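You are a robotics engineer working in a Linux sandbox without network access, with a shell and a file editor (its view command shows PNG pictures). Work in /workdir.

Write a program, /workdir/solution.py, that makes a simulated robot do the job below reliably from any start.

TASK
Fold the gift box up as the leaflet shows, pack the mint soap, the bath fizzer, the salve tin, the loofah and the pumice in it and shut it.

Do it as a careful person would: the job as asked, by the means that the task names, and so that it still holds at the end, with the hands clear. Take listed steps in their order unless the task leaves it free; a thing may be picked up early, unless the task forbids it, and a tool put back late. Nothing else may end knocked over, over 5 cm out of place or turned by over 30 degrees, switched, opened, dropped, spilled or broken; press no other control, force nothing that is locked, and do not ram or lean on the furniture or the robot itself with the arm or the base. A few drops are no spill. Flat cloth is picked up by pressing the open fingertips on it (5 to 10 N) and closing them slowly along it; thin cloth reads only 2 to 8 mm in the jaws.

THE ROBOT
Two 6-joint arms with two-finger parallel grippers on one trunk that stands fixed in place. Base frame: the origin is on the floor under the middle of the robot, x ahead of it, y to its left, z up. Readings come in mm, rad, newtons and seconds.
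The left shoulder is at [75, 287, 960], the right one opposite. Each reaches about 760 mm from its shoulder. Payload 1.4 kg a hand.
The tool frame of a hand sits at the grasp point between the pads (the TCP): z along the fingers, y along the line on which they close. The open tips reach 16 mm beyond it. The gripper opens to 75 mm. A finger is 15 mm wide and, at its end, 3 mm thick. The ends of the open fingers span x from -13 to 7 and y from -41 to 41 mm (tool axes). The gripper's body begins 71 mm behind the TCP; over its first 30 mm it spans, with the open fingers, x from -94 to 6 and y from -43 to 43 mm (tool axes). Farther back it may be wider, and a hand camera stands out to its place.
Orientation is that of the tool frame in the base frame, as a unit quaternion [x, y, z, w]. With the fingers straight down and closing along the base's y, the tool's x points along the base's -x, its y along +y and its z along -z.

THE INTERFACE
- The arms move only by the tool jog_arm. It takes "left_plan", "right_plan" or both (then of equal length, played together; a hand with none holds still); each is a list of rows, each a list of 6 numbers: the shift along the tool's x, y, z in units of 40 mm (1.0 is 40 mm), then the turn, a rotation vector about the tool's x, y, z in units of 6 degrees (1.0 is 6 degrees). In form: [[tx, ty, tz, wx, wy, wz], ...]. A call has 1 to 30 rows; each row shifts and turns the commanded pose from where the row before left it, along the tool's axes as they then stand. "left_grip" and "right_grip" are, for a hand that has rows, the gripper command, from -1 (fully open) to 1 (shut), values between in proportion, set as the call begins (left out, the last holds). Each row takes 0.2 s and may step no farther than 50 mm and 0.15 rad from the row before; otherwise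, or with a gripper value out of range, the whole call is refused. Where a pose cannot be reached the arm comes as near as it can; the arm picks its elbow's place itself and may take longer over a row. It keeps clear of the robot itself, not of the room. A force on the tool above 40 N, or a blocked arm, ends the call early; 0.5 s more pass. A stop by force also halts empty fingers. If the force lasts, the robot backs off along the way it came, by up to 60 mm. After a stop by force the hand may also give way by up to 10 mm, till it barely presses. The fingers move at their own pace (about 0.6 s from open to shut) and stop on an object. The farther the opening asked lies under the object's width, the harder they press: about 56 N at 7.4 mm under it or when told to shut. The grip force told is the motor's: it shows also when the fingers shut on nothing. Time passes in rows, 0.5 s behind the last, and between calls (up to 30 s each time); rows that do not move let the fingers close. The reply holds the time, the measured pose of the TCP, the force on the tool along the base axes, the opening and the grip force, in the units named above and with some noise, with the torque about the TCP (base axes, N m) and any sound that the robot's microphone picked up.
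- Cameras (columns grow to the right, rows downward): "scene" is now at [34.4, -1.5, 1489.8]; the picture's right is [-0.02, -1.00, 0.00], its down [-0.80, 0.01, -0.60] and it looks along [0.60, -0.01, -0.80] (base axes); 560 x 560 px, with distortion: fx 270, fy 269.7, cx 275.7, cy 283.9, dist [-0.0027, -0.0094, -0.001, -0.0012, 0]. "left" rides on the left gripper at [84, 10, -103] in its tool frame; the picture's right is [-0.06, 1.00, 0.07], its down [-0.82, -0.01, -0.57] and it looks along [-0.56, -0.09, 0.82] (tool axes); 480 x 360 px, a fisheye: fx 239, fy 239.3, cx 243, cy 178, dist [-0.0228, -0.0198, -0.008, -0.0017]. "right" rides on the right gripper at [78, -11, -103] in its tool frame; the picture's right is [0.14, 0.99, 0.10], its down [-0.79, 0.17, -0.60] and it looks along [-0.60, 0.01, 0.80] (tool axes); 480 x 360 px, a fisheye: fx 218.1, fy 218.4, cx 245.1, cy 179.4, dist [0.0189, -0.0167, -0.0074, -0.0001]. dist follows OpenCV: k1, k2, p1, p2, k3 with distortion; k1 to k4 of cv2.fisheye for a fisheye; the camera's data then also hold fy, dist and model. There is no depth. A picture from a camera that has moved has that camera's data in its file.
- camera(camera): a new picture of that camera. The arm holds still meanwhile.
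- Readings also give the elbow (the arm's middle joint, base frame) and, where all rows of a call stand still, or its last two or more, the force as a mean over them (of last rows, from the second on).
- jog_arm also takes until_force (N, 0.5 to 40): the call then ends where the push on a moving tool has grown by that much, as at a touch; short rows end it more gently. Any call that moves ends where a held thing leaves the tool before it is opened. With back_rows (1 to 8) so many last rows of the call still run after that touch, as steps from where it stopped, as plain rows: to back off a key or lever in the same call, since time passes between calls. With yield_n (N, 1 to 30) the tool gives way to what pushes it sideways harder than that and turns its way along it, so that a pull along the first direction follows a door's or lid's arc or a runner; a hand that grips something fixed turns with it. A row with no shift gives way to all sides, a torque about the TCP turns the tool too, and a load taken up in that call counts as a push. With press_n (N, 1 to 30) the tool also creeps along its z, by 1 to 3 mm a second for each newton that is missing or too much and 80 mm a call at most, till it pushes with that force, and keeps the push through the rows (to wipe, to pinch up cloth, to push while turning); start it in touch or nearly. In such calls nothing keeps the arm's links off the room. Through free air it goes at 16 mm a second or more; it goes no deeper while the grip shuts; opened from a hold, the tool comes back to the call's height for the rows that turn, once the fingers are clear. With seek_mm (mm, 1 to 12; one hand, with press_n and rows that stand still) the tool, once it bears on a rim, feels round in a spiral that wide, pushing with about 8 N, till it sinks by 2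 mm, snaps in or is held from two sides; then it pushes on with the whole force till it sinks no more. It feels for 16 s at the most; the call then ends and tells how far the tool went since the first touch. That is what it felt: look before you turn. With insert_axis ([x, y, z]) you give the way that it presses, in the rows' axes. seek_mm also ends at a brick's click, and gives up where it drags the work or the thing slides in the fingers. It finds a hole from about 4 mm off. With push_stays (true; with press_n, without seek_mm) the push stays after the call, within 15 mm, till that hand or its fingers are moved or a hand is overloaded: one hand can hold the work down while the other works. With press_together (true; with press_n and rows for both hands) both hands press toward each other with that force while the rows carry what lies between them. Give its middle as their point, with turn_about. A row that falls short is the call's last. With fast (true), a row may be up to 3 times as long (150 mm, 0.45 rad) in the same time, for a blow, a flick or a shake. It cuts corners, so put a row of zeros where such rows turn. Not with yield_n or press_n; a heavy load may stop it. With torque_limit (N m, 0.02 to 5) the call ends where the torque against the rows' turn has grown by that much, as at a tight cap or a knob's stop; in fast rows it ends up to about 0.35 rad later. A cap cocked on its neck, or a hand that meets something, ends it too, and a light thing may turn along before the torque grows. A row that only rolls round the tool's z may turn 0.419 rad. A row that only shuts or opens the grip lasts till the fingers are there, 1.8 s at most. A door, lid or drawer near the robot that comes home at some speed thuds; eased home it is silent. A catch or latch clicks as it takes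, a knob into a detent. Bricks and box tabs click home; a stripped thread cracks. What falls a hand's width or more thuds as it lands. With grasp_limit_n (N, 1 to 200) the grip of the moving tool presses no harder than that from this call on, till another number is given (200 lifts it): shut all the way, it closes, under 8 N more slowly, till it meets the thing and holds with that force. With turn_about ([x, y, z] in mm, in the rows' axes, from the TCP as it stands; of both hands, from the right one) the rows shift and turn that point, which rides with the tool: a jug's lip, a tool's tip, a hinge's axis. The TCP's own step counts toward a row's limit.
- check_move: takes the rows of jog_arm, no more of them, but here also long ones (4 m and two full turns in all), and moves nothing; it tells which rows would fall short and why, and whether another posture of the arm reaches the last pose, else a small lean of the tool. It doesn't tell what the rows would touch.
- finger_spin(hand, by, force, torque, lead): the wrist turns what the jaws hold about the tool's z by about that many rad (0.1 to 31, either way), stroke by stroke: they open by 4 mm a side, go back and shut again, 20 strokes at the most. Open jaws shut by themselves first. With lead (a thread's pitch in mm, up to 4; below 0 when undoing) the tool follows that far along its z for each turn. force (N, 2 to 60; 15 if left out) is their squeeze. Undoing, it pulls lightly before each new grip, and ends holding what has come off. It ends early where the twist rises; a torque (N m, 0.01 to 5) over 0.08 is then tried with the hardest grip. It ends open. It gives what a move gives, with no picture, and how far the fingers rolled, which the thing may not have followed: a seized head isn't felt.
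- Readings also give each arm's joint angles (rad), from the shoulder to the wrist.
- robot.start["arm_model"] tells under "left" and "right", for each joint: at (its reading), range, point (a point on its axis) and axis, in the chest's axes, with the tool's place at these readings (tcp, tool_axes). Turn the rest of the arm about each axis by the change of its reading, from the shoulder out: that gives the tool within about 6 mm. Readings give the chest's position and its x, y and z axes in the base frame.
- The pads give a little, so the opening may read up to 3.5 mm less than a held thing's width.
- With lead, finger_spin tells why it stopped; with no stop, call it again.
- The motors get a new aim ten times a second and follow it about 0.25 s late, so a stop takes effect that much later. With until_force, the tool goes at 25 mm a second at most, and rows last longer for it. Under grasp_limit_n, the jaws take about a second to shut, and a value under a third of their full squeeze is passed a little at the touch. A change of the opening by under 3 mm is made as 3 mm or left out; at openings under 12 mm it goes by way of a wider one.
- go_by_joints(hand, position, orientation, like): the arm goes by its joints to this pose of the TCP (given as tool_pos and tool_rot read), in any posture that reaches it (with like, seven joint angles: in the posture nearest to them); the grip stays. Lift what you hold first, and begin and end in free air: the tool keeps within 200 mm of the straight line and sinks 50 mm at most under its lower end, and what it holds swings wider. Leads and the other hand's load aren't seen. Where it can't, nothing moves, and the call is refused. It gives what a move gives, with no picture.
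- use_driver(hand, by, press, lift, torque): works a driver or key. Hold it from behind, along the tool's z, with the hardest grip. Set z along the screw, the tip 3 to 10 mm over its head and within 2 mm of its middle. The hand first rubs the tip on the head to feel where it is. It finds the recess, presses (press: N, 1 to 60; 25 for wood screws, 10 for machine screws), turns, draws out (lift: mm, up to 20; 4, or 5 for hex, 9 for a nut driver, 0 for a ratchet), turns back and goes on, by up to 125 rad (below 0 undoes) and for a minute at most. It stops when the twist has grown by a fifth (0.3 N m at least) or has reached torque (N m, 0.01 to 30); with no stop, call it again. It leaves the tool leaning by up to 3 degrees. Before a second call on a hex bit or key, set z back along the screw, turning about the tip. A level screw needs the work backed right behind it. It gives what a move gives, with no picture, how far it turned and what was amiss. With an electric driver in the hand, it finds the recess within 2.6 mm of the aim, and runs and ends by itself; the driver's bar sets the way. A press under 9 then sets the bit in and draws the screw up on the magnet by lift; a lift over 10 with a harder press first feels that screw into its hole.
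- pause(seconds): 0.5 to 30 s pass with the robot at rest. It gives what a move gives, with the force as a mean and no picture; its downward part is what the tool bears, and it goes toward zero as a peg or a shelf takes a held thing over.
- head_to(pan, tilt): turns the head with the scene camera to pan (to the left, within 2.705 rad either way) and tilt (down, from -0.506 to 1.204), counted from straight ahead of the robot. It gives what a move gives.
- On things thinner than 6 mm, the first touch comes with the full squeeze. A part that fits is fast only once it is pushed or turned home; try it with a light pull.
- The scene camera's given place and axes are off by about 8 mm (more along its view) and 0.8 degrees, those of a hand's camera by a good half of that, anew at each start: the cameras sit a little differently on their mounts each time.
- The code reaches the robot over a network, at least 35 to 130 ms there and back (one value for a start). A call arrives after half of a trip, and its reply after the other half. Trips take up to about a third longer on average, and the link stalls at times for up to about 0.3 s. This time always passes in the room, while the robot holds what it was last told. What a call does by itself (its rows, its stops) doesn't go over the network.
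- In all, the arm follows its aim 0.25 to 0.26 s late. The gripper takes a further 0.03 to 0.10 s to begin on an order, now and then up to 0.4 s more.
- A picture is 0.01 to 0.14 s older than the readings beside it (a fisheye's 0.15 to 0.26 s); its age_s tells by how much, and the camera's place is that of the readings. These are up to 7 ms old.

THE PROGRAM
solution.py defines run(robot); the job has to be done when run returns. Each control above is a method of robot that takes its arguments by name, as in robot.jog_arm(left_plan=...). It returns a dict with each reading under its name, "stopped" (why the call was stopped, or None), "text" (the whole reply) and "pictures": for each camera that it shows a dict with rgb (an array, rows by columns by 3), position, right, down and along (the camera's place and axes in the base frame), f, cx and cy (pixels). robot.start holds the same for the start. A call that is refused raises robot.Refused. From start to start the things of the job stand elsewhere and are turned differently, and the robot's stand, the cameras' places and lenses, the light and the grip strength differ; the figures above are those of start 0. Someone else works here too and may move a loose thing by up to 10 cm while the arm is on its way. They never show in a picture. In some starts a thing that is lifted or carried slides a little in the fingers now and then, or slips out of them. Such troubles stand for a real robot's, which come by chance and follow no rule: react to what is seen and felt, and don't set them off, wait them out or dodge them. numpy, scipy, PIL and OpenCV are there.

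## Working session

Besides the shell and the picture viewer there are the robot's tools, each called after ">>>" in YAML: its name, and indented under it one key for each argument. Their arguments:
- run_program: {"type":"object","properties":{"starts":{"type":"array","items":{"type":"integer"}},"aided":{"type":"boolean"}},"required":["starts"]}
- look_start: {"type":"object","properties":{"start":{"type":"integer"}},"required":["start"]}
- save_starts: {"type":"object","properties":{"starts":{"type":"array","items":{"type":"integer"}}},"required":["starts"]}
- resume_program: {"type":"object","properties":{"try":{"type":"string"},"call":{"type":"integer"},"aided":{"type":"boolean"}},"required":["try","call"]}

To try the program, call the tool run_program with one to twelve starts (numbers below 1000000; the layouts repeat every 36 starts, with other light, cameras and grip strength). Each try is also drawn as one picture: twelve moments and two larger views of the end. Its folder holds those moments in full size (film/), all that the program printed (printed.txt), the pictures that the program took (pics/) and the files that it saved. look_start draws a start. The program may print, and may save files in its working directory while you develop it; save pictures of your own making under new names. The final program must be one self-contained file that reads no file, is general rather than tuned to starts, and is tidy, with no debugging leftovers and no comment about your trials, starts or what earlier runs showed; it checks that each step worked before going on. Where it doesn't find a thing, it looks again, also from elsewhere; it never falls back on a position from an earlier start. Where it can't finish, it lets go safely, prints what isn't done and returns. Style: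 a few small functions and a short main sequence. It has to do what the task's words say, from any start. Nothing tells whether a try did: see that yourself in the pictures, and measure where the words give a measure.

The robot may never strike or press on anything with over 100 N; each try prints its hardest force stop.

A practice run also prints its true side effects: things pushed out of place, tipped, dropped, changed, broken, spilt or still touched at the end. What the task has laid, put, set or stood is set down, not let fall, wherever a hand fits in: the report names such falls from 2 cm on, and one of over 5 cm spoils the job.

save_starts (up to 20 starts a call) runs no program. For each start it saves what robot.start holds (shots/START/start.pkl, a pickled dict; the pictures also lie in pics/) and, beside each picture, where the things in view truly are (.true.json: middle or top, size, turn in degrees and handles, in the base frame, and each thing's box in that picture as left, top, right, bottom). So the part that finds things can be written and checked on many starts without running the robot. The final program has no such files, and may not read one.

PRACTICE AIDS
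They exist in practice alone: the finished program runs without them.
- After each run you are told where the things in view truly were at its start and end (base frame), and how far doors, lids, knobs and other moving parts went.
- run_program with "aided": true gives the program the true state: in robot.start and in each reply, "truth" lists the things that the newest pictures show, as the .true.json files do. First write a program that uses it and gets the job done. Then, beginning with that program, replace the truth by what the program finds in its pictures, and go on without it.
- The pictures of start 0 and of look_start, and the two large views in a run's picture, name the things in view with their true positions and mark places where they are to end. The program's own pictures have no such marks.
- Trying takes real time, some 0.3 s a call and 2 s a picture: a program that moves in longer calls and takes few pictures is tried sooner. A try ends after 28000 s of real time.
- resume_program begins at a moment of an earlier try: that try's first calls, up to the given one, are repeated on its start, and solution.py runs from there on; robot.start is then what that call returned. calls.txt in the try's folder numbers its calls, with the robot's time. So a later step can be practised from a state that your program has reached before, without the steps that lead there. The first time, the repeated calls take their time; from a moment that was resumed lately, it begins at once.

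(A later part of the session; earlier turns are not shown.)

```bash
cd /workdir; wc -l dev/*.py; cat dev/kin.py dev/rig.py
```

```text
   42 dev/cal0.py
   40 dev/cal1.py
   68 dev/dbg.py
   26 dev/dv.py
   22 dev/e1.py
   16 dev/e2.py
   18 dev/e3.py
   30 dev/e4.py
   24 dev/e5.py
   72 dev/e6.py
   34 dev/fit0.py
   29 dev/geo.py
   85 dev/kin.py
   77 dev/lib0.py
    7 dev/mk.py
   15 dev/mont.py
   38 dev/outline.py
  148 dev/rig.py
   29 dev/tips.py
  305 dev/vis.py
  188 dev/vis_old.py
 1313 total
import cv2
import numpy as np
from scipy.optimize import least_squares
from scipy.spatial.transform import Rotation as Rot

SIDE = {"left": 1.0, "right": -1.0}
JOINT_RANGE = np.array([[-2.583, 3.019], [-1.536, 2.059], [0.035, 3.054],
                        [-1.536, 1.536], [0.035, 3.107], [-2.059, 2.059]])
UPPER_ARM, FOREARM, FOREARM_BEND = 264.0, np.hypot(245, 60), np.arctan2(60, 245)
HAND_PARTS = np.array([[84, 0, -104, 32], [-44, 0, -90, 55], [-44, 0, -166, 50]], float)
PLATE_FRONT, PLATE_TOP = 150.0, 900.0
DOWN = np.diag([-1.0, 1.0, -1.0])


def vec(*values):
    return np.array(values, float)


def unit(v):
    return np.asarray(v, float) / np.linalg.norm(v)


def turn(axis, degrees):
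    """Rotation matrix about a named axis or a vector."""
    axis = np.eye(3)["xyz".index(axis)] if isinstance(axis, str) else unit(axis)
    return cv2.Rodrigues(axis * np.radians(degrees))[0]


def joints_for(hand, p, R):
    """The six joint angles that put the tool at a pose, or stretch the arm toward it."""
    side = SIDE[hand]
    wrist = p - R @ vec(44.0, 0, 166.3) - vec(60, 300 * side, 960)
    azimuth = np.arctan2(wrist[1], wrist[0])
    local = turn("z", -np.degrees(azimuth)) @ R
    pitch = np.arctan2(-local[2, 2], local[0, 2])
    yaw = np.arcsin(np.clip(local[1, 2], -1, 1))
    rest = (turn("y", np.degrees(pitch)) @ turn("z", np.degrees(yaw))).T @ local
    roll = np.arctan2(rest[2, 1], rest[1, 1])
    out = np.hypot(*wrist[:2]) - 20 - 74 * np.cos(pitch)
    up = wrist[2] + 74 * np.sin(pitch)
    cosine = (out ** 2 + up ** 2 - UPPER_ARM ** 2 - FOREARM ** 2) / (2 * UPPER_ARM * FOREARM)
    bend = np.arccos(np.clip(cosine, -1, 1))
    shoulder = np.arctan2(out, up) - np.arctan2(FOREARM * np.sin(bend), UPPER_ARM + FOREARM * np.cos(bend))
    elbow = bend + FOREARM_BEND - max(cosine - 1, 0)
    return vec(-side * azimuth, shoulder, elbow, pitch - shoulder - elbow + np.pi / 2,
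               np.pi / 2 + side * yaw, -side * roll)


def margins(hand, p, R):
    """What is left at a pose to each joint's limit (degrees) and to the robot's own mounting plate (2 mm)."""
    q = joints_for(hand, p, R)
    parts = HAND_PARTS[:, :3] @ R.T + p
    plate = np.maximum(parts[:, 0] - PLATE_FRONT, parts[:, 2] - PLATE_TOP) - HAND_PARTS[:, 3]
    return np.r_[np.degrees(np.r_[q - JOINT_RANGE[:, 0], JOINT_RANGE[:, 1] - q, q[2] - 0.5]), plate / 2]


def slack(hand, p, R):
    return margins(hand, p, R).min()


STIFFNESS = vec(80, 80, 80, 10, 10, 10) * 1000.0


def pose_for(hand, q):
    """The tool's pose at six joint angles."""
    side = SIDE[hand]
    fore = q[1] + q[2] - FOREARM_BEND
    pitch = q[1] + q[2] + q[3] - np.pi / 2
    wrist = vec(20 + UPPER_ARM * np.sin(q[1]) + FOREARM * np.sin(fore) + 74 * np.cos(pitch), 0,
                UPPER_ARM * np.cos(q[1]) + FOREARM * np.cos(fore) - 74 * np.sin(pitch))
    swing = Rot.from_euler("z", -side * q[0]).as_matrix()
    R = swing @ Rot.from_euler("YZX", [pitch, side * (q[4] - np.pi / 2), -side * q[5]]).as_matrix()
    R = R @ np.array([[0.0, 0, 1], [0, 1, 0], [-1, 0, 0]])
    return vec(60, 300 * side, 960) + swing @ wrist + R @ vec(44.0, 0, 166.3), R


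def jacobian(hand, q, point=vec(0, 0, 0)):
    p, R = pose_for(hand, q)
    columns = []
    for step in np.eye(6) * 1e-5:
        p1, R1 = pose_for(hand, q + step)
        columns.append(np.r_[p1 + R1 @ point - p - R @ point, Rot.from_matrix(R1 @ R.T).as_rotvec()] / 1e-5)
    return np.array(columns).T




TIP = vec(0, 0, 16)
OPEN, SHUT = 75.0, 0.0


def hand_turn(yaw=0.0, ahead=0.0, aside=0.0):
    """A tool orientation: fingers down, then leant ahead and to the left, then turned about the vertical."""
    return turn("z", yaw) @ turn("x", aside) @ turn("y", -ahead) @ DOWN


class Aim:
    """Where a point of the tool is to be, how the tool is turned there and the force it is to push with."""

    def __init__(self, place, R, force=(0, 0, 0), point=TIP):
        self.place, self.R, self.force, self.point = vec(*place), R, vec(*force), vec(*point)

    def within(self, R, p):
        return Aim(R @ self.place + p, R @ self.R, R @ self.force, self.point)

    def toward(self, other, share):
        place = self.place + self.R @ (other.point - self.point)
        swing = Rot.from_rotvec(share * Rot.from_matrix(other.R @ self.R.T).as_rotvec()).as_matrix()
        return Aim(place + share * (other.place - place), swing @ self.R,
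                   self.force + share * (other.force - self.force), other.point)


class Rig:
    """The robot, moved by true places and forces."""

    def __init__(self, robot):
        self.robot, self.reading, self.belief = robot, robot.start, Belief()
        self.command, self.aim = {}, {}
        self.trim = {hand: np.zeros(6) for hand in SIDE}
        self.heard = ""
        for hand in SIDE:
            self.take_over(hand)

    def read_pose(self, hand):
        return vec(*self.reading[hand + "_tool_pos"]), Rot.from_quat(self.reading[hand + "_tool_rot"]).as_matrix()

    def joints(self, hand):
        return joints_for(hand, *self.read_pose(hand))

    def opening(self, hand):
        return self.reading[hand + "_gripper_width"]

    def take_over(self, hand):
        """Go on from where the arm stands."""
        self.command[hand] = self.read_pose(hand)
        self.aim[hand] = Aim(*self.belief.tool(hand, self.joints(hand)), point=(0, 0, 0))

    def where(self, hand, point=None):
        """The true place of a point of the tool in the box's frame."""
        (p, R), (box_R, box_p) = self.belief.tool(hand, self.joints(hand)), self.belief.box()
        return box_R.T @ (p + R @ (self.aim[hand].point if point is None else vec(*point)) - box_p)

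    def joints_at(self, hand, aim):
        p = aim.place - aim.R @ aim.point - self.belief.get(hand + " foot")
        return joints_for(hand, p, aim.R) - self.belief.joint_error(hand)

    def eased(self, hand, aim):
        """The aim with its orientation changed as little as the arm needs to get there."""
        def turned(x):
            return cv2.Rodrigues(x)[0] @ aim.R

        def faults(x):
            q = self.joints_at(hand, Aim(aim.place, turned(x), point=aim.point))
            left = np.r_[margins(hand, aim.place - turned(x) @ aim.point, turned(x)), 118 - abs(np.degrees(q[5]))]
            return np.r_[x * vec(3, 3, 2), np.minimum(left - 7, 0)]

        if not faults(np.zeros(3)).any():
            return aim
        return Aim(aim.place, turned(least_squares(faults, np.zeros(3), x_scale=0.2, max_nfev=60).x), aim.force, aim.point)

    def command_for(self, hand, aim):
        """The pose to command so that the soft arm, held at the aim, pushes with its force."""
        q = self.joints_at(hand, aim)
        if aim.force.any():
            q = q + jacobian(hand, q, aim.point)[:3].T @ aim.force / STIFFNESS
        return pose_for(hand, np.clip(q + self.trim[hand], JOINT_RANGE[:, 0] + 0.03, JOINT_RANGE[:, 1] - 0.03))

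    def row_to(self, hand, aim):
        (p, R), (to_p, to_R) = self.command[hand], self.command_for(hand, aim)
        shift, swing = R.T @ (to_p - p), Rot.from_matrix(R.T @ to_R).as_rotvec()
        shift, swing = shift / max(1, np.linalg.norm(shift) / 48), swing / max(1, np.linalg.norm(swing) / 0.148)
        self.command[hand] = (p + R @ shift, R @ Rot.from_rotvec(swing).as_matrix())
        return np.r_[shift / 40, np.degrees(swing) / 6].tolist()

    def row_count(self, hand, aim, speed):
        (p, R), (to_p, to_R) = self.command[hand], self.command_for(hand, aim)
        return max(np.linalg.norm(to_p - p) / (0.2 * speed), Rot.from_matrix(R.T @ to_R).magnitude() / 0.12)

    def move(self, paths, speed=150, grip=None, frame=None, **options):
        """Lead the hands through their aims (in the box's frame), in step; tells whether nothing stopped them."""
        frame = frame or self.belief.box()
        plans = {hand: [] for hand in paths}
        for aims in zip(*paths.values()):
            goals = {hand: self.eased(hand, aim.within(*frame)) for hand, aim in zip(paths, aims)}
            count = int(max(self.row_count(hand, goal, speed) for hand, goal in goals.items())) + 1
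            for hand, goal in goals.items():
                plans[hand] += [self.row_to(hand, self.aim[hand].toward(goal, (k + 1) / count)) for k in range(count)]
                self.aim[hand] = goal
        for hand, opening in (grip or {}).items():
            options[hand + "_grip"] = float(np.clip(1 - 2 * opening / OPEN, -1, 1))
        for first in range(0, len(next(iter(plans.values()))), 30):
            part = {hand + "_plan": rows[first:first + 30] for hand, rows in plans.items()}
            self.reading = self.robot.jog_arm(**part, **options)
            short = [hand for hand in SIDE if hand + " hand out of reach" in self.reading["text"]]
            if short or self.reading["stopped"]:
                for hand in SIDE if self.reading["stopped"] else short:
                    self.take_over(hand)
                return False
        return True

    def go(self, hand, *aims, grip=None, **options):
        return self.move({hand: aims}, grip=None if grip is None else {hand: grip}, **options)

    def stay(self, hand, **options):
        return self.go(hand, self.aim[hand], frame=BASE, **options)

    def settle(self, hand, within=1.0):
        """Work off what the joints' friction leaves between a free hand and its aim."""
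        for _ in range(4):
            goal, q = self.joints_at(hand, self.aim[hand]), self.joints(hand)
            if np.linalg.norm(pose_for(hand, goal)[0] - pose_for(hand, q)[0]) < within:
                break
            self.trim[hand] = np.clip(self.trim[hand] + 0.8 * (goal - q), -0.025, 0.025)
            self.stay(hand)
        self.trim[hand] = np.zeros(6)

    def picture(self, camera):
        self.reading = self.robot.pause(seconds=0.5)
        picture = self.robot.camera(camera=camera)["pictures"][camera]
        if camera not in SIDE:
            return View(camera, picture)
        self.belief.reset(camera + " play", 0, PLAY)
        return View(camera, picture, self.read_pose(camera))

    def look(self, camera, enough=0.5):
        """Bring the belief up to date with a new picture; tells whether the box was recognised in it."""
        view = self.picture(camera)
        if camera in SIDE and self.opening(camera) > 70:
            self.belief.see_fingers(view, self.opening(camera))
        return self.belief.see_box(view, enough) >= enough


BASE = (np.eye(3), np.zeros(3))
```

```bash
cd /workdir; cat dev/vis.py dev/dbg.py dev/mk.py; cat dev/L
```

```text
CARD = 3.0
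GLARE = 0.4
PLAY = [0.15, 0.12, 0.12, 0.3, 0.3, 0.3]


def mirrored(half):
    return list(half) + [(u, -v) for u, v in reversed(half)]


def box_panels():
    """name: (parent, a point of the hinge, its axis, outline), all on the flat blank.

    The box's frame has its origin on the table under the middle of the floor,
    u from the front wall to the lid, v to the left and w up.
    """
    panels = {
        "floor": (None, None, None, mirrored([(-76.5, 96.5), (76.5, 96.5)])),
        "front": ("floor", (-76.5, 0), (0, 1), mirrored([(-126, 98), (-76.5, 98)])),
        "top": ("front", (-126, 0), (0, 1), mirrored([(-132.5, 94.5), (-126, 94.5)])),
        "inner": ("top", (-132.5, 0), (0, 1), mirrored(
            [(-178.6, 35), (-181.8, 37), (-181.8, 69), (-178.6, 71), (-178.6, 91), (-132.5, 94.5)])),
        "back": ("floor", (76.5, 0), (0, -1), mirrored([(76.5, 97), (126, 97)])),
        "lid": ("back", (126, 0), (0, -1), mirrored([(126, 91.5), (268.5, 91.5)])),
        "flap": ("lid", (268.5, 0), (0, -1), mirrored([(268.5, 87), (309, 75)])),
    }
    for name, s in SIDE.items():
        def on_side(points):
            return [(u, s * v) for u, v in points][::int(s)]
        panels[name + " side"] = ("floor", (0, 96.5 * s), (s, 0), on_side(
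            [(-73.2, 96.5), (-73.2, 146), (73.2, 146), (73.2, 96.5)]))
        panels[name + " front ear"] = (name + " side", (-73.2, 0), (0, 1), on_side(
            [(-132, 100), (-132, 134), (-114, 144.3), (-73.2, 144.3), (-73.2, 100)]))
        panels[name + " back ear"] = (name + " side", (73.2, 0), (0, -1), on_side(
            [(73.2, 99.5), (73.2, 144), (110, 144), (128.2, 133), (128.2, 99.5)]))
        panels[name + " wing"] = ("lid", (0, 91.5 * s), (s, 0), on_side(
            [(131, 91.5), (134, 102), (142, 112), (156, 123), (177, 132.3), (246, 132.3), (262, 91.5)]))
    return panels


PANELS = box_panels()
FOLDS = list(PANELS)[1:]


def panel_frames(folds):
    """For each panel the (R, t) that takes flat points to their places at these fold angles."""
    frames = {"floor": (np.eye(3), np.zeros(3))}
    for name, (parent, point, axis, _) in PANELS.items():
        if parent:
            R, t = frames[parent]
            hinge, own = vec(*point, CARD / 2), turn(vec(*axis, 0), folds.get(name, 0.0))
            frames[name] = (R @ own, R @ (hinge - own @ hinge) + t)
    return frames


def rim_samples(spacing=7.0):
    """Points along the panels' outlines: panel index, place and direction."""
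    samples = []
    for index, (_, _, _, outline) in enumerate(PANELS.values()):
        for a, b in zip(outline, outline[1:] + outline[:1]):
            a, b = vec(*a, 0), vec(*b, 0)
            count = int(np.linalg.norm(b - a) / spacing)
            for k in range(count):
                samples.append((index, a + (b - a) * (k + 0.5) / count, unit(b - a)))
    return [np.array(column) for column in zip(*samples)]


RIM_PANEL, RIM_POINT, RIM_ALONG = rim_samples()


class View:
    """One picture with its lens; mount is the camera's given place on its hand, or else in the base frame."""

    def __init__(self, name, picture, tool=None):
        self.name, self.lens = name, picture
        self.rgb = picture["rgb"].astype(np.float32)
        R = Rot.from_matrix(np.array([picture[k] for k in ("right", "down", "along")]).T).as_matrix()
        self.mount = (R, vec(*picture["position"]))
        if tool:
            self.mount = (tool[1].T @ R, tool[1].T @ (self.mount[1] - tool[0]))
            self.joints = joints_for(name, *tool)

    def pixels(self, X):
        """Pixels of points that are given in the camera's axes."""
        lens, d = self.lens, self.lens["dist"]
        if lens["model"] == "fisheye":
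            radius = np.hypot(X[..., 0], X[..., 1]) + 1e-9
            angle = np.arctan2(radius, X[..., 2])
            t = np.minimum(angle, 1.25) ** 2
            scale = angle * (1 + t * (d[0] + t * (d[1] + t * (d[2] + t * d[3])))) / radius
            x, y = X[..., 0] * scale, X[..., 1] * scale
        else:
            depth = np.maximum(X[..., 2], 1.0)
            a, b = X[..., 0] / depth, X[..., 1] / depth
            r = np.minimum(a * a + b * b, 3.0)
            scale = 1 + r * (d[0] + r * (d[1] + r * d[4]))
            x = a * scale + 2 * d[2] * a * b + d[3] * (r + 2 * a * a)
            y = b * scale + d[2] * (r + 2 * b * b) + 2 * d[3] * a * b
        return np.stack([lens["f"] * x + lens["cx"], lens["fy"] * y + lens["cy"]], -1)


def sample(image, pixels):
    flat = pixels.reshape(len(pixels), -1, 2).astype(np.float32)
    values = cv2.remap(image, flat[..., 0], flat[..., 1], cv2.INTER_LINEAR)
    return values.reshape(pixels.shape[:-1] + image.shape[2:])


def placed(folds, panel, points):
    frames = list(panel_frames(folds).values())
    R, t = np.array([f[0] for f in frames]), np.array([f[1] for f in frames])
    return np.einsum("nij,nj->ni", R[panel], points) + t[panel]


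def silhouette(view, R, t, folds):
    """The rim points on the box's outline in a picture, where R and t take box points to the camera."""
    height, width = view.rgb.shape[:2]
    mask = np.zeros((2 * height, 2 * width), np.uint8)
    for (_, _, _, outline), (Rp, tp) in zip(PANELS.values(), panel_frames(folds).values()):
        ring = np.array([np.linspace(vec(*a, CARD / 2), vec(*b, CARD / 2), 8)
                         for a, b in zip(outline, outline[1:] + outline[:1])]).reshape(-1, 3)
        cv2.fillPoly(mask, [np.round(2 * view.pixels((ring @ Rp.T + tp) @ R.T + t)).astype(np.int32)], 255)

    def shown(points):
        return view.pixels(placed(folds, RIM_PANEL, points) @ R.T + t)

    low, high = shown(RIM_POINT), shown(RIM_POINT + vec(0, 0, CARD))
    along = shown(RIM_POINT + RIM_ALONG) - low
    length = np.linalg.norm(along, axis=1, keepdims=True) + 1e-9
    normal = along[:, ::-1] * vec(1, -1) / length
    middle, steps = (low + high) / 2, vec(1.5, 3, 5)[:, None]
    ahead, behind = (sample(mask, 2 * (middle[:, None] + s * steps * normal[:, None])) > 127 for s in (1, -1))
    normal *= np.where(ahead.all(1), -1, 1)[:, None]
    keep = (ahead.all(1) & ~behind.any(1)) | (behind.all(1) & ~ahead.any(1))
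    keep &= (length[:, 0] > 0.12) & (middle > 4).all(1) & (middle < vec(width - 5, height - 5)).all(1)
    points = RIM_POINT + vec(0, 0, CARD) * (((high - low) * normal).sum(1) > 0)[:, None]
    return RIM_PANEL[keep], points[keep], normal[keep]


def edge_offsets(view, pixels, normal, reach):
    """How far along each normal the card's edge lies in the picture, and how clear it is."""
    steps = np.arange(-reach - 3, reach + 3.01, 0.5)
    across = normal[:, ::-1] * vec(1, -1)
    line = pixels[:, None] + steps[:, None] * normal[:, None]
    colours = np.mean([sample(view.rgb, line + k * across[:, None]) for k in (-1.5, -0.5, 0.5, 1.5)], 0)
    pink = colours[..., 2] - 0.4 * colours[..., 1]
    total = np.cumsum(pink, 1)
    step = (2 * total[:, 5:-7] - total[:, 2:-10] - total[:, 9:-3] + pink[:, 6:-6]) / 3
    red = colours[..., 0]
    level = np.percentile(red[:, :4], 75)
    lit = (red[:, :-12] > 0.4 * level) & (red[:, 12:] > 0.22 * level) & (red[:, 6:-6] > 0.2 * level)
    score = step / (colours[:, :-12, 2] + 25) * lit
    best = np.argmax(score * (1 - 0.4 * (steps[6:-6] / reach) ** 2), 1)
    inner = np.clip(best, 1, score.shape[1] - 2)
    a, b, c = (step[np.arange(len(best)), inner + k] for k in (-1, 0, 1))
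    fraction = np.clip(0.5 * (a - c) / np.minimum(a - 2 * b + c, -1e-6), -1, 1)
    clear = np.clip((score[np.arange(len(best)), inner] - 0.02) / 0.04, 0, 1) * (best == inner)
    return steps[6:-6][inner] + 0.5 * fraction, clear, lit[:, lit.shape[1] // 2]


def fit_outline(view, model, start, reaches):
    """Fit model(z) -> (R, t, folds) to the box's outline, where z is standard normal beforehand.

    Gives z, what the picture tells about it (an information matrix) and the share of the outline that was met.
    """
    z = start.copy()
    for reach in reaches:
        panel, points, normal = silhouette(view, *model(z))
        if len(points) < 12:
            return z, None, 0.0

        def shown(values):
            R, t, folds = model(values)
            return view.pixels(placed(folds, panel, points) @ R.T + t) + GLARE * normal

        pixels = shown(z)
        offsets, clear, lit = edge_offsets(view, pixels, normal, reach)
        J = np.array([((shown(z + d) - pixels) * normal).sum(1) / 0.01 for d in 0.01 * np.eye(len(z))]).T
        change = np.zeros(len(z))
        for scale in reach * vec(1.5, 0.9, 0.6, 0.45, 0.3, 0.3):
            weight = clear / (1 + ((offsets - J @ change) / scale) ** 2) ** 2 / (0.3 * reach) ** 2
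            information = J.T @ (J * weight[:, None])
            change = np.linalg.solve(information + np.eye(len(z)), J.T @ (weight * offsets) - z)
        z = z + change
    met = (clear > 0.3) & (np.abs(offsets - J @ change) < 1.2)
    view.debug = (pixels, normal, offsets, clear, panel, points)
    return z, information, met.sum() / max(lit.sum(), 0.6 * len(met), 12)


def nudged(R, t, x):
    """A frame shifted by x[:3] (mm) and turned by x[3:6] (degrees) in its own axes."""
    return R @ Rot.from_rotvec(np.radians(x[3:6])).as_matrix(), t + R @ x[:3]


def fingertip(view, guess):
    """The pixel of the point of the dark finger near a guess, or None against a dark ground."""
    grid = np.stack(np.meshgrid(np.arange(-26, 26, 0.25), np.arange(-26, 30, 0.25)), -1) + guess
    red = sample(view.rgb[..., 0], grid)
    bright, dark = np.percentile(red[:100], 30), np.percentile(red, 4)
    if bright < 2.5 * dark + 20:
        return None
    _, labels, stats, _ = cv2.connectedComponentsWithStats((red < (bright + dark) / 2).astype(np.uint8))
    finger = 1 + np.argmax(stats[1:, 4])
    top = stats[finger, 1]
    if top == 0 or top + stats[finger, 3] < len(red):
        return None
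    columns = np.nonzero(labels[top:top + 8] == finger)[1]
    return vec(grid[0, columns, 0].mean(), grid[top, 0, 1])


class Belief:
    """A Kalman filter over the box's place and folds and the errors of the arms and cameras."""

    def __init__(self):
        spreads = {"box": [15, 15, 8, 3], "scene mount": [5, 5, 12, 0.7, 0.7, 0.7]}
        for hand in SIDE:
            spreads[hand + " joints"] = [1, 1, 1, 2.2, 2.2, 3.2]
            spreads[hand + " play"] = PLAY
            spreads[hand + " foot"] = [6, 6, 2]
            spreads[hand + " mount"] = [2.6, 2.6, 7, 0.4, 0.4, 0.4]
        spreads.update({name: [0.0] for name in FOLDS})
        ends = np.cumsum([len(s) for s in spreads.values()])
        self.at = {name: np.arange(end - len(s), end) for (name, s), end in zip(spreads.items(), ends)}
        self.mean = np.zeros(ends[-1])
        self.cov = np.diag(np.concatenate(list(spreads.values())) ** 2.0)

    def get(self, name, x=None):
        return (self.mean if x is None else x)[self.at[name]]

    def reset(self, name, value, spread):
        at = self.at[name]
        self.mean[at], self.cov[at], self.cov[:, at] = value, 0, 0
        self.cov[at, at] = np.square(spread)

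    def loosen(self, name, spread):
        self.cov[self.at[name], self.at[name]] += np.square(spread)

    def folds(self, x=None):
        return {name: self.get(name, x)[0] for name in FOLDS}

    def box(self, x=None):
        place = self.get("box", x)
        return turn("z", place[3]), place[:3]

    def joint_error(self, hand, x=None):
        return np.radians(self.get(hand + " joints", x) + self.get(hand + " play", x))

    def tool(self, hand, q, x=None):
        """Where the tool truly is at these joint readings."""
        p, R = pose_for(hand, q + self.joint_error(hand, x))
        return p + self.get(hand + " foot", x), R

    def camera(self, view, x=None):
        """Where the camera truly was for a picture."""
        R, p = nudged(*view.mount, self.get(view.name + " mount", x))
        if view.name not in SIDE:
            return R, p
        tool_p, tool_R = self.tool(view.name, view.joints, x)
        return tool_R @ R, tool_p + tool_R @ p

    def observe(self, predict, seen, noise):
        """Take in a measurement that predict(x) foretells, unless it is far off."""
        expected = predict(self.mean)
        H = np.array([(predict(self.mean + d) - expected) / 1e-3 for d in 1e-3 * np.eye(len(self.mean))]).T
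        inverse = np.linalg.inv(H @ self.cov @ H.T + noise ** 2 * np.eye(len(H)))
        if (seen - expected) @ inverse @ (seen - expected) > 25:
            return False
        gain = self.cov @ H.T @ inverse
        self.mean, self.cov = self.mean + gain @ (seen - expected), self.cov - gain @ H @ self.cov
        return True

    def see_fingers(self, view, opening):
        """Place the hand's camera by the two fingertips in its picture."""
        tips = np.array([[6.0, s * (opening / 2 + 1.6), 16.0] for s in (-1, 1)])

        def predict(x):
            R, p = nudged(*view.mount, self.get(view.name + " mount", x))
            return view.pixels((tips - p) @ R).ravel()

        found = [fingertip(view, guess) for guess in predict(self.mean).reshape(2, 2)]
        return all(tip is not None for tip in found) and self.observe(predict, np.ravel(found), 0.8)

    def see_box(self, view, enough=0.5):
        """Match the box to a picture; tells the share of its outline that was met."""
        used = np.concatenate([at for name, at in self.at.items()
                               if name == "box" or name in FOLDS or name.startswith(view.name)])
        sizes, axes = np.linalg.eigh(self.cov[np.ix_(used, used)])
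        basis = self.cov[:, used] @ axes[:, sizes > 1e-5] / np.sqrt(sizes[sizes > 1e-5])

        def model(z):
            x = self.mean + basis @ z
            (camera_R, camera_p), (box_R, box_p) = self.camera(view, x), self.box(x)
            return camera_R.T @ box_R, camera_R.T @ (box_p - camera_p), self.folds(x)

        count = basis.shape[1]
        starts = [np.zeros(count)] * 2 + list(np.random.default_rng(0).normal(size=(8, count)))
        best = (None, None, 0.0)
        for k, start in enumerate(starts):
            fit = fit_outline(view, model, start, (20, 13, 8, 5, 3, 3) if k else (8, 5, 3, 3))
            best = fit if fit[2] > best[2] + 0.01 else best
            if best[2] > 0.95 - 0.03 * k:
                break
        z, information, share = best
        if share >= enough:
            gained = np.eye(count) - np.linalg.inv(information + np.eye(count))
            self.mean, self.cov = self.mean + basis @ z, self.cov - basis @ gained @ basis.T
        return share


import pickle, copy, base64, time
np.set_printoptions(precision=1,suppress=True,linewidth=200)
SHORT={'front wall':'front','wall top':'top','inner wall':'inner','back wall':'back','lid flap':'flap','left lid wing':'left wing','right lid wing':'right wing'}
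ABBR=lambda k:''.join(w[0] for w in k.split()) if ' ' in k else k
class Spy:
    def __init__(s,robot): s.r=robot; s.Refused=robot.Refused; s.T={}; s.cur={}; s.n=0; s.snd=[]; s.start=s.note(robot.start)
    def note(s,r):
        s.cur={t['name']:t for t in r.get('truth',[])}; s.T.update(s.cur)
        for k,v in r.items():
            if 'out of reach' in k or (k=='stopped' and v): say('  !!',s.n,k,v)
            if 'sound' in k or 'hear' in k: say('  ~~',s.n,k,v)
        return r
    def __getattr__(s,k):
        def f(**kw):
            r=getattr(s.r,k)(**kw); s.n+=1; return s.note(r)
        return f
LOG=[]
def say(*a):
    with open('log.txt','a') as f: print(*a,file=f)
def tfolds(T):
    return {SHORT.get(k[9:],k[9:]):t['now'] for k,t in T.items() if 'now' in t}
def tbox(rig):
    b=rig.robot.cur.get('gift box')
    if not b: return ''
    R,p=rig.belief.box(); d=np.round(R.T@(vec(*b['centre'])-p-vec(0,0,1.5)),1)
    return f"{d} {((b['yaw']+90-rig.belief.get('box')[3]+180)%360-180) if 'yaw' in b else 99:.1f}"+(f" tilt{b['tilt']}" if b.get('tilt') else '')
def sh(rig,h=None,tag=''):
    R,p=rig.belief.box(); o=[]
    for h in ([h] if h else SIDE):
        o+=[h[0],np.round(R.T@(rig.aim[h].place-p)).astype(int),rig.where(h),'F',np.round(R.T@rig.reading[h+'_ft_force']).astype(int),f'w{rig.opening(h):.0f}']
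    say(rig.robot.n,tag,*o,'|',tbox(rig),' '.join(f'{ABBR(k)}={v:.1f}' if abs(v)<10 else f'{ABBR(k)}={v:.0f}' for k,v in sorted(tfolds(rig.robot.cur).items()) if abs(v)>.5))
_see=Belief.see_box; _pic=Rig.picture; _move=Rig.move
RIG=[]; VERB=[1]
def picture(rig,cam):
    v=_pic(rig,cam); LOG.append(dict(n=rig.robot.n,name=cam,pic=v.lens,tool=rig.read_pose(cam) if cam in SIDE else None,before=(rig.belief.mean.copy(),rig.belief.cov.copy()),truth=dict(rig.robot.cur),q={h:rig.joints(h) for h in SIDE},w={h:rig.opening(h) for h in SIDE})); return v
def see_box(b,view,*a,**k):
    LOG[-1]['before']=(b.mean.copy(),b.cov.copy()); t=time.process_time()
    r=_see(b,view,*a,**k); LOG[-1]['after']=b.mean.copy(); tf=tfolds(RIG[0].robot.cur)
    say(RIG[0].robot.n,'see',view.name,f'#{len(LOG)-1} {r:.2f} {time.process_time()-t:.1f}s',b.get('box'),'err',tbox(RIG[0]),' '.join(f"{ABBR(k)}={v:.0f}"+(f"/{tf[k]:.0f}" if k in tf else '') for k,v in b.folds().items() if abs(v)>1 or abs(tf.get(k,0))>2))
    return r
def move(rig,paths,*a,**k):
    r=_move(rig,paths,*a,**k)
    if VERB[0]: sh(rig,list(paths)[0] if len(paths)==1 else None)
    return r
Belief.see_box=see_box; Rig.picture=picture; Rig.move=move
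MARKS={}
def mark(rig,name):
    rig.reading=rig.robot.pause(seconds=0.5)
    MARKS[name]=copy.deepcopy(dict({k:v for k,v in rig.__dict__.items() if k not in('robot','reading','belief','aim')},n=rig.robot.n,T=rig.robot.T,belief=rig.belief.__dict__,aim={h:a.__dict__ for h,a in rig.aim.items()}))
    say('== mark',name,rig.robot.n,f"t={rig.reading['time_s']:.0f}")
def begin(robot):
    rig=Rig(Spy(robot)); RIG[:]=[rig]
    if RESUME:
        m=pickle.loads(base64.b64decode(RESUME)); rig.robot.n=m.pop('n'); rig.robot.T=m.pop('T'); rig.belief.__dict__.update(m.pop('belief')); rig.aim={h:Aim(**a) for h,a in m.pop('aim').items()}; rig.__dict__.update(m)
    return rig
def run(robot):
    rig=begin(robot)
    try: main(rig)
    finally:
        pickle.dump(LOG,open('log.pkl','wb')); pickle.dump(MARKS,open('marks.pkl','wb'))
def cheat(rig,off=(1.5,-2.3,-0.55)):
    b=rig.robot.cur['gift box']; x=rig.belief.get('box'); R,p=rig.belief.box()
    c=vec(*b['centre'])-R@vec(off[0],off[1],0)
    rig.belief.mean[rig.belief.at['box']]=[c[0],c[1],x[2],b['yaw']+90-off[2]]
def wait(rig,s,h=None):
    rig.reading=rig.robot.pause(seconds=s); sh(rig,h,f'wait{s}')
import sys,pickle,base64,glob,os
exp=sys.argv[1]; res='None'; st='None'
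if len(sys.argv)>2:
    run=glob.glob(f'/workdir/runs/{int(sys.argv[2].split("_")[0]):03d}_start{sys.argv[2].split("_")[1] if "_" in sys.argv[2] else "*"}')[0]; m=pickle.load(open(run+'/marks.pkl','rb'))[sys.argv[3]]
    res=repr(base64.b64encode(pickle.dumps(m))); st=repr(sys.argv[3]); print(os.path.basename(run),'call',m['n'])
parts=[p for p in ('kin','vis','find','rig','job','dbg') if os.path.exists(f'/workdir/dev/{p}.py')]
open('/workdir/solution.py','w').write(''.join(open(f'/workdir/dev/{p}.py').read() for p in parts)+f'RESUME={res}\nSTAGE={st}\n'+open(f'/workdir/dev/{exp}.py').read())
#!/bin/bash
cat $(ls -d /workdir/runs/* | tail -1)/log.txt | sed 's/  */ /g; s/\[ /[/g; s/ \]/]/g'
```

```bash
cd /workdir; cat dev/e4.py dev/e6.py; ls runs | tail -5; ls runs/026_start27; ls shots | head -50
```

```text
O=hand_turn
PARK={'left':Aim((250,560,940),DOWN),'right':Aim((280,-480,940),DOWN)}
def calibrate(rig):
    VERB[0]=0
    b=rig.robot.T['gift box']; rig.belief.reset('box',[*b['centre'][:2],741,b['yaw']+90],[10,10,8,2])
    rig.move({h:[PARK[h]] for h in SIDE},frame=BASE)
    rig.robot.head_to(pan=0.2,tilt=1.1); rig.look('scene')
    for h,s in SIDE.items():
        for (u,v,w),yaw,fw,sd in [((-10,0,130),-20,0,0),((0,40,70),-80,10,0),((0,70,60),0,5,-30)]:
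            rig.go(h,Aim((u,s*v,w),O(s*yaw,fw,s*sd))); rig.look(h)
        rig.go(h,Aim((0,s*200,120),O(0,5,-20*s)))
    for k in rig.belief.at:
        if k not in FOLDS and 'play' not in k: say(k,rig.belief.get(k),np.sqrt(np.diag(rig.belief.cov))[rig.belief.at[k]])
    VERB[0]=1
def main(rig):
    calibrate(rig)
    RR=O(10,10,35)
    rig.go('right',Aim((0,-20,25),RR),grip=0); rig.go('right',Aim((0,-20,3),RR),Aim((0,-20,2),RR,(0,0,-12)),speed=50)
    mark(rig,'held')
    RL=O(0,0,-20); pt=(0,37.5,16)
    A=lambda u,v,w,F=(0,0,0):Aim((u,v,w),RL,F,pt)
    for u in (0,0,-100,-100):
        rig.go('left',A(u,156,15)); 
        if u==0: rig.look('left')
        rig.go('left',A(u,156,0),A(u,156,0,(0,0,-4)),speed=30)
        rig.go('left',A(u,145,0,(0,-5,-3)),speed=30)
        rig.go('left',A(u,145,3,(0,-5,1)))
        rig.go('left',A(u,145,6,(0,-5,1)))
        rig.go('left',A(u,145,10,(0,-5,1)))
        rig.go('left',A(u,170,20))
O=hand_turn
def sync(rig,cam='scene'):
    v=rig.picture(cam); cheat(rig)
    for k,a in tfolds(rig.robot.T).items(): rig.belief.reset(k,a,0)
def crease(rig,hand,name,hinge,out,width,flip=1,press=24,lean=53):
    out=vec(*out,0); axis=np.cross(out,(0,0,1))
    R0=np.array([np.cross(flip*out,(0,0,-1)),flip*out,(0,0,-1)]).T
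    def at(tilt,opening=OPEN,force=0,lift=0,share=0):
        p=vec(0,-flip*(opening/2+3),16); d=vec(0,flip*share,0); R=turn(axis,tilt)@R0
        return Aim(foot+(0,0,lift)+R@d,R,(0,0,-force),p+d)
    for k in range(5):
        th=tfolds(rig.robot.T)[name]; say('stroke',k,th)
        if th>78: break
        foot=vec(*hinge,CARD)+out*(width+5-OPEN-3 if th<25 else -6)
        rig.go(hand,at(-2.3,lift=90),grip=OPEN); sync(rig,hand)
        if th<25:
            rig.go(hand,at(-2.3,lift=6)); rig.settle(hand,1.5)
            rig.go(hand,at(-2.3),at(-2.3,force=press,share=12 if th<6 else 0),speed=60)
            rig.go(hand,at(-2.3,70,press,share=12 if th<6 else 0),grip=58 if th<6 else 0,grasp_limit_n=17 if th<6 else 10)
            tilt=18 if th<6 else 40
            rig.go(hand,at(tilt,66 if th<6 else 56,press))
            rig.go(hand,at(tilt,OPEN,5),at(tilt),at(0,lift=30),grip=OPEN)
        else:
            rig.go(hand,at(0,lift=30),grip=60)
            rig.go(hand,at(-15,60,lift=22))
            rig.go(hand,at(-25,30,lift=17),at(-25,3,lift=3),at(-25,3,3,lift=3),grip=0,grasp_limit_n=30)
            rig.go(hand,at(0,3,5),at(lean,3,6))
            wait(rig,3,hand)
            rig.go(hand,at(0,3,3),at(0,3))
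            rig.go(hand,at(0,3,lift=1),grip=30)
            rig.go(hand,at(0,3,lift=70))
def drag(rig,hand,x,y,heading,press=12):
    A=lambda w,F=0:Aim((0,0,w),O(0,8),(0,0,-F))
    rig.go(hand,A(80),grip=OPEN); rig.go(hand,A(3),A(3,press))
    to=(turn('z',heading),vec(x,y,rig.belief.get('box')[2]))
    rig.go(hand,A(3,press),frame=to,speed=60)
    rig.take_over(hand) if 0 else None
    rig.go(hand,A(3),A(90),frame=to); sync(rig,hand); say(rig.belief.get('box'))

def leant(rig,hand,aims): return aims
def hold(rig,hand,u,v,press=16):
    s=SIDE[hand]; R=O(-10*s,10,-35*s)
    rig.go(hand,*leant(rig,hand,[Aim((u,v,100),R),Aim((u,v,20),R),Aim((u,v,3),R),Aim((u,v,3),R,(0,0,-press))]),grip=0)
def ease(rig,hand):
    a=rig.aim[hand]; rig.go(hand,Aim(a.place,a.R),Aim(a.place+(0,0,100),a.R),frame=BASE)
def away(rig,hand):
    s=SIDE[hand]; rig.go(hand,*leant(rig,hand,[Aim((0,200*s,120),O(0,5,-20*s))]))
def ear(rig,hand,s,e,now=0,top=165):
    yaw=0 if e>0 else 30*s if now<25 else -120*s
    if e<0 and now<25: top=100
    def P(a,lift=0):
        c,n=np.cos(np.radians(a)),np.sin(np.radians(a)); r=np.interp(a,(45,120),(43,38))
        b=np.radians(max(a,0)); push=vec(-e*np.sin(b),-s*np.cos(b),0)
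        return Aim((e*(73.2+r*c),s*(100-r*n),np.interp(a,(45,100),(15,36))+lift),turn(np.cross(push,(0,0,1)),np.interp(a,(45,130),(22,5)))@O(yaw))
    rig.go(hand,P(now-30,65),P(now-30),grip=0); rig.go(hand,*[P(a) for a in np.linspace(now-10,top-10,6)],speed=80); wait(rig,3,hand)
    rig.go(hand,P(top*.66),P(top*.36),P(top*.36,60),speed=80)
def main(rig):
    ear(rig,'right',-1,-1,36)
    away(rig,'right');sync(rig)
    mark(rig,'ears')
    h='right'; v=10
    A=lambda u,w,F=(0,0,0),l=8:Aim((u,v,w),O(90,0,l),F,(0,3,16))
    def arc(th,r,fr,ft=0):
        c,s=np.cos(np.radians(th)),np.sin(np.radians(th))
        return A(-76.5-r*c,r*s,(fr*c+ft*s,0,-fr*s+ft*c))
    H=lambda f:Aim((10,25,3),O(-10,10,-35),(f,0,-20))
    rig.move({h:[A(-190,110),A(-190,10)],'left':[H(0)]*2}); rig.go(h,A(-188,0),A(-188,0,(0,0,-3)),speed=40)
    rig.move({h:[A(-178,0,(11,0,-2))],'left':[H(-3)]},speed=40)
    for th in (10,25,45,70,92): rig.go(h,arc(th,102,10 if th<50 else 6,3))
    mark(rig,'front')
    for u,w in ((-50,88),(-35,60),(-40,30),(-60,15),(-80,15)): rig.go(h,A(u,w,l=0),speed=80)
    mark(rig,'roll')
022_start27
023_start27
024_start27
025_start27
026_start27
calls.txt
film
film.png
log.pkl
log.txt
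marks.pkl
pics
printed.txt
solution.py
0
1
10
11
12
13
14
15
16
17
18
19
2
20
21
22
23
24
25
26
27
28
29
3
30
31
32
33
34
35
4
5
6
7
8
9
```

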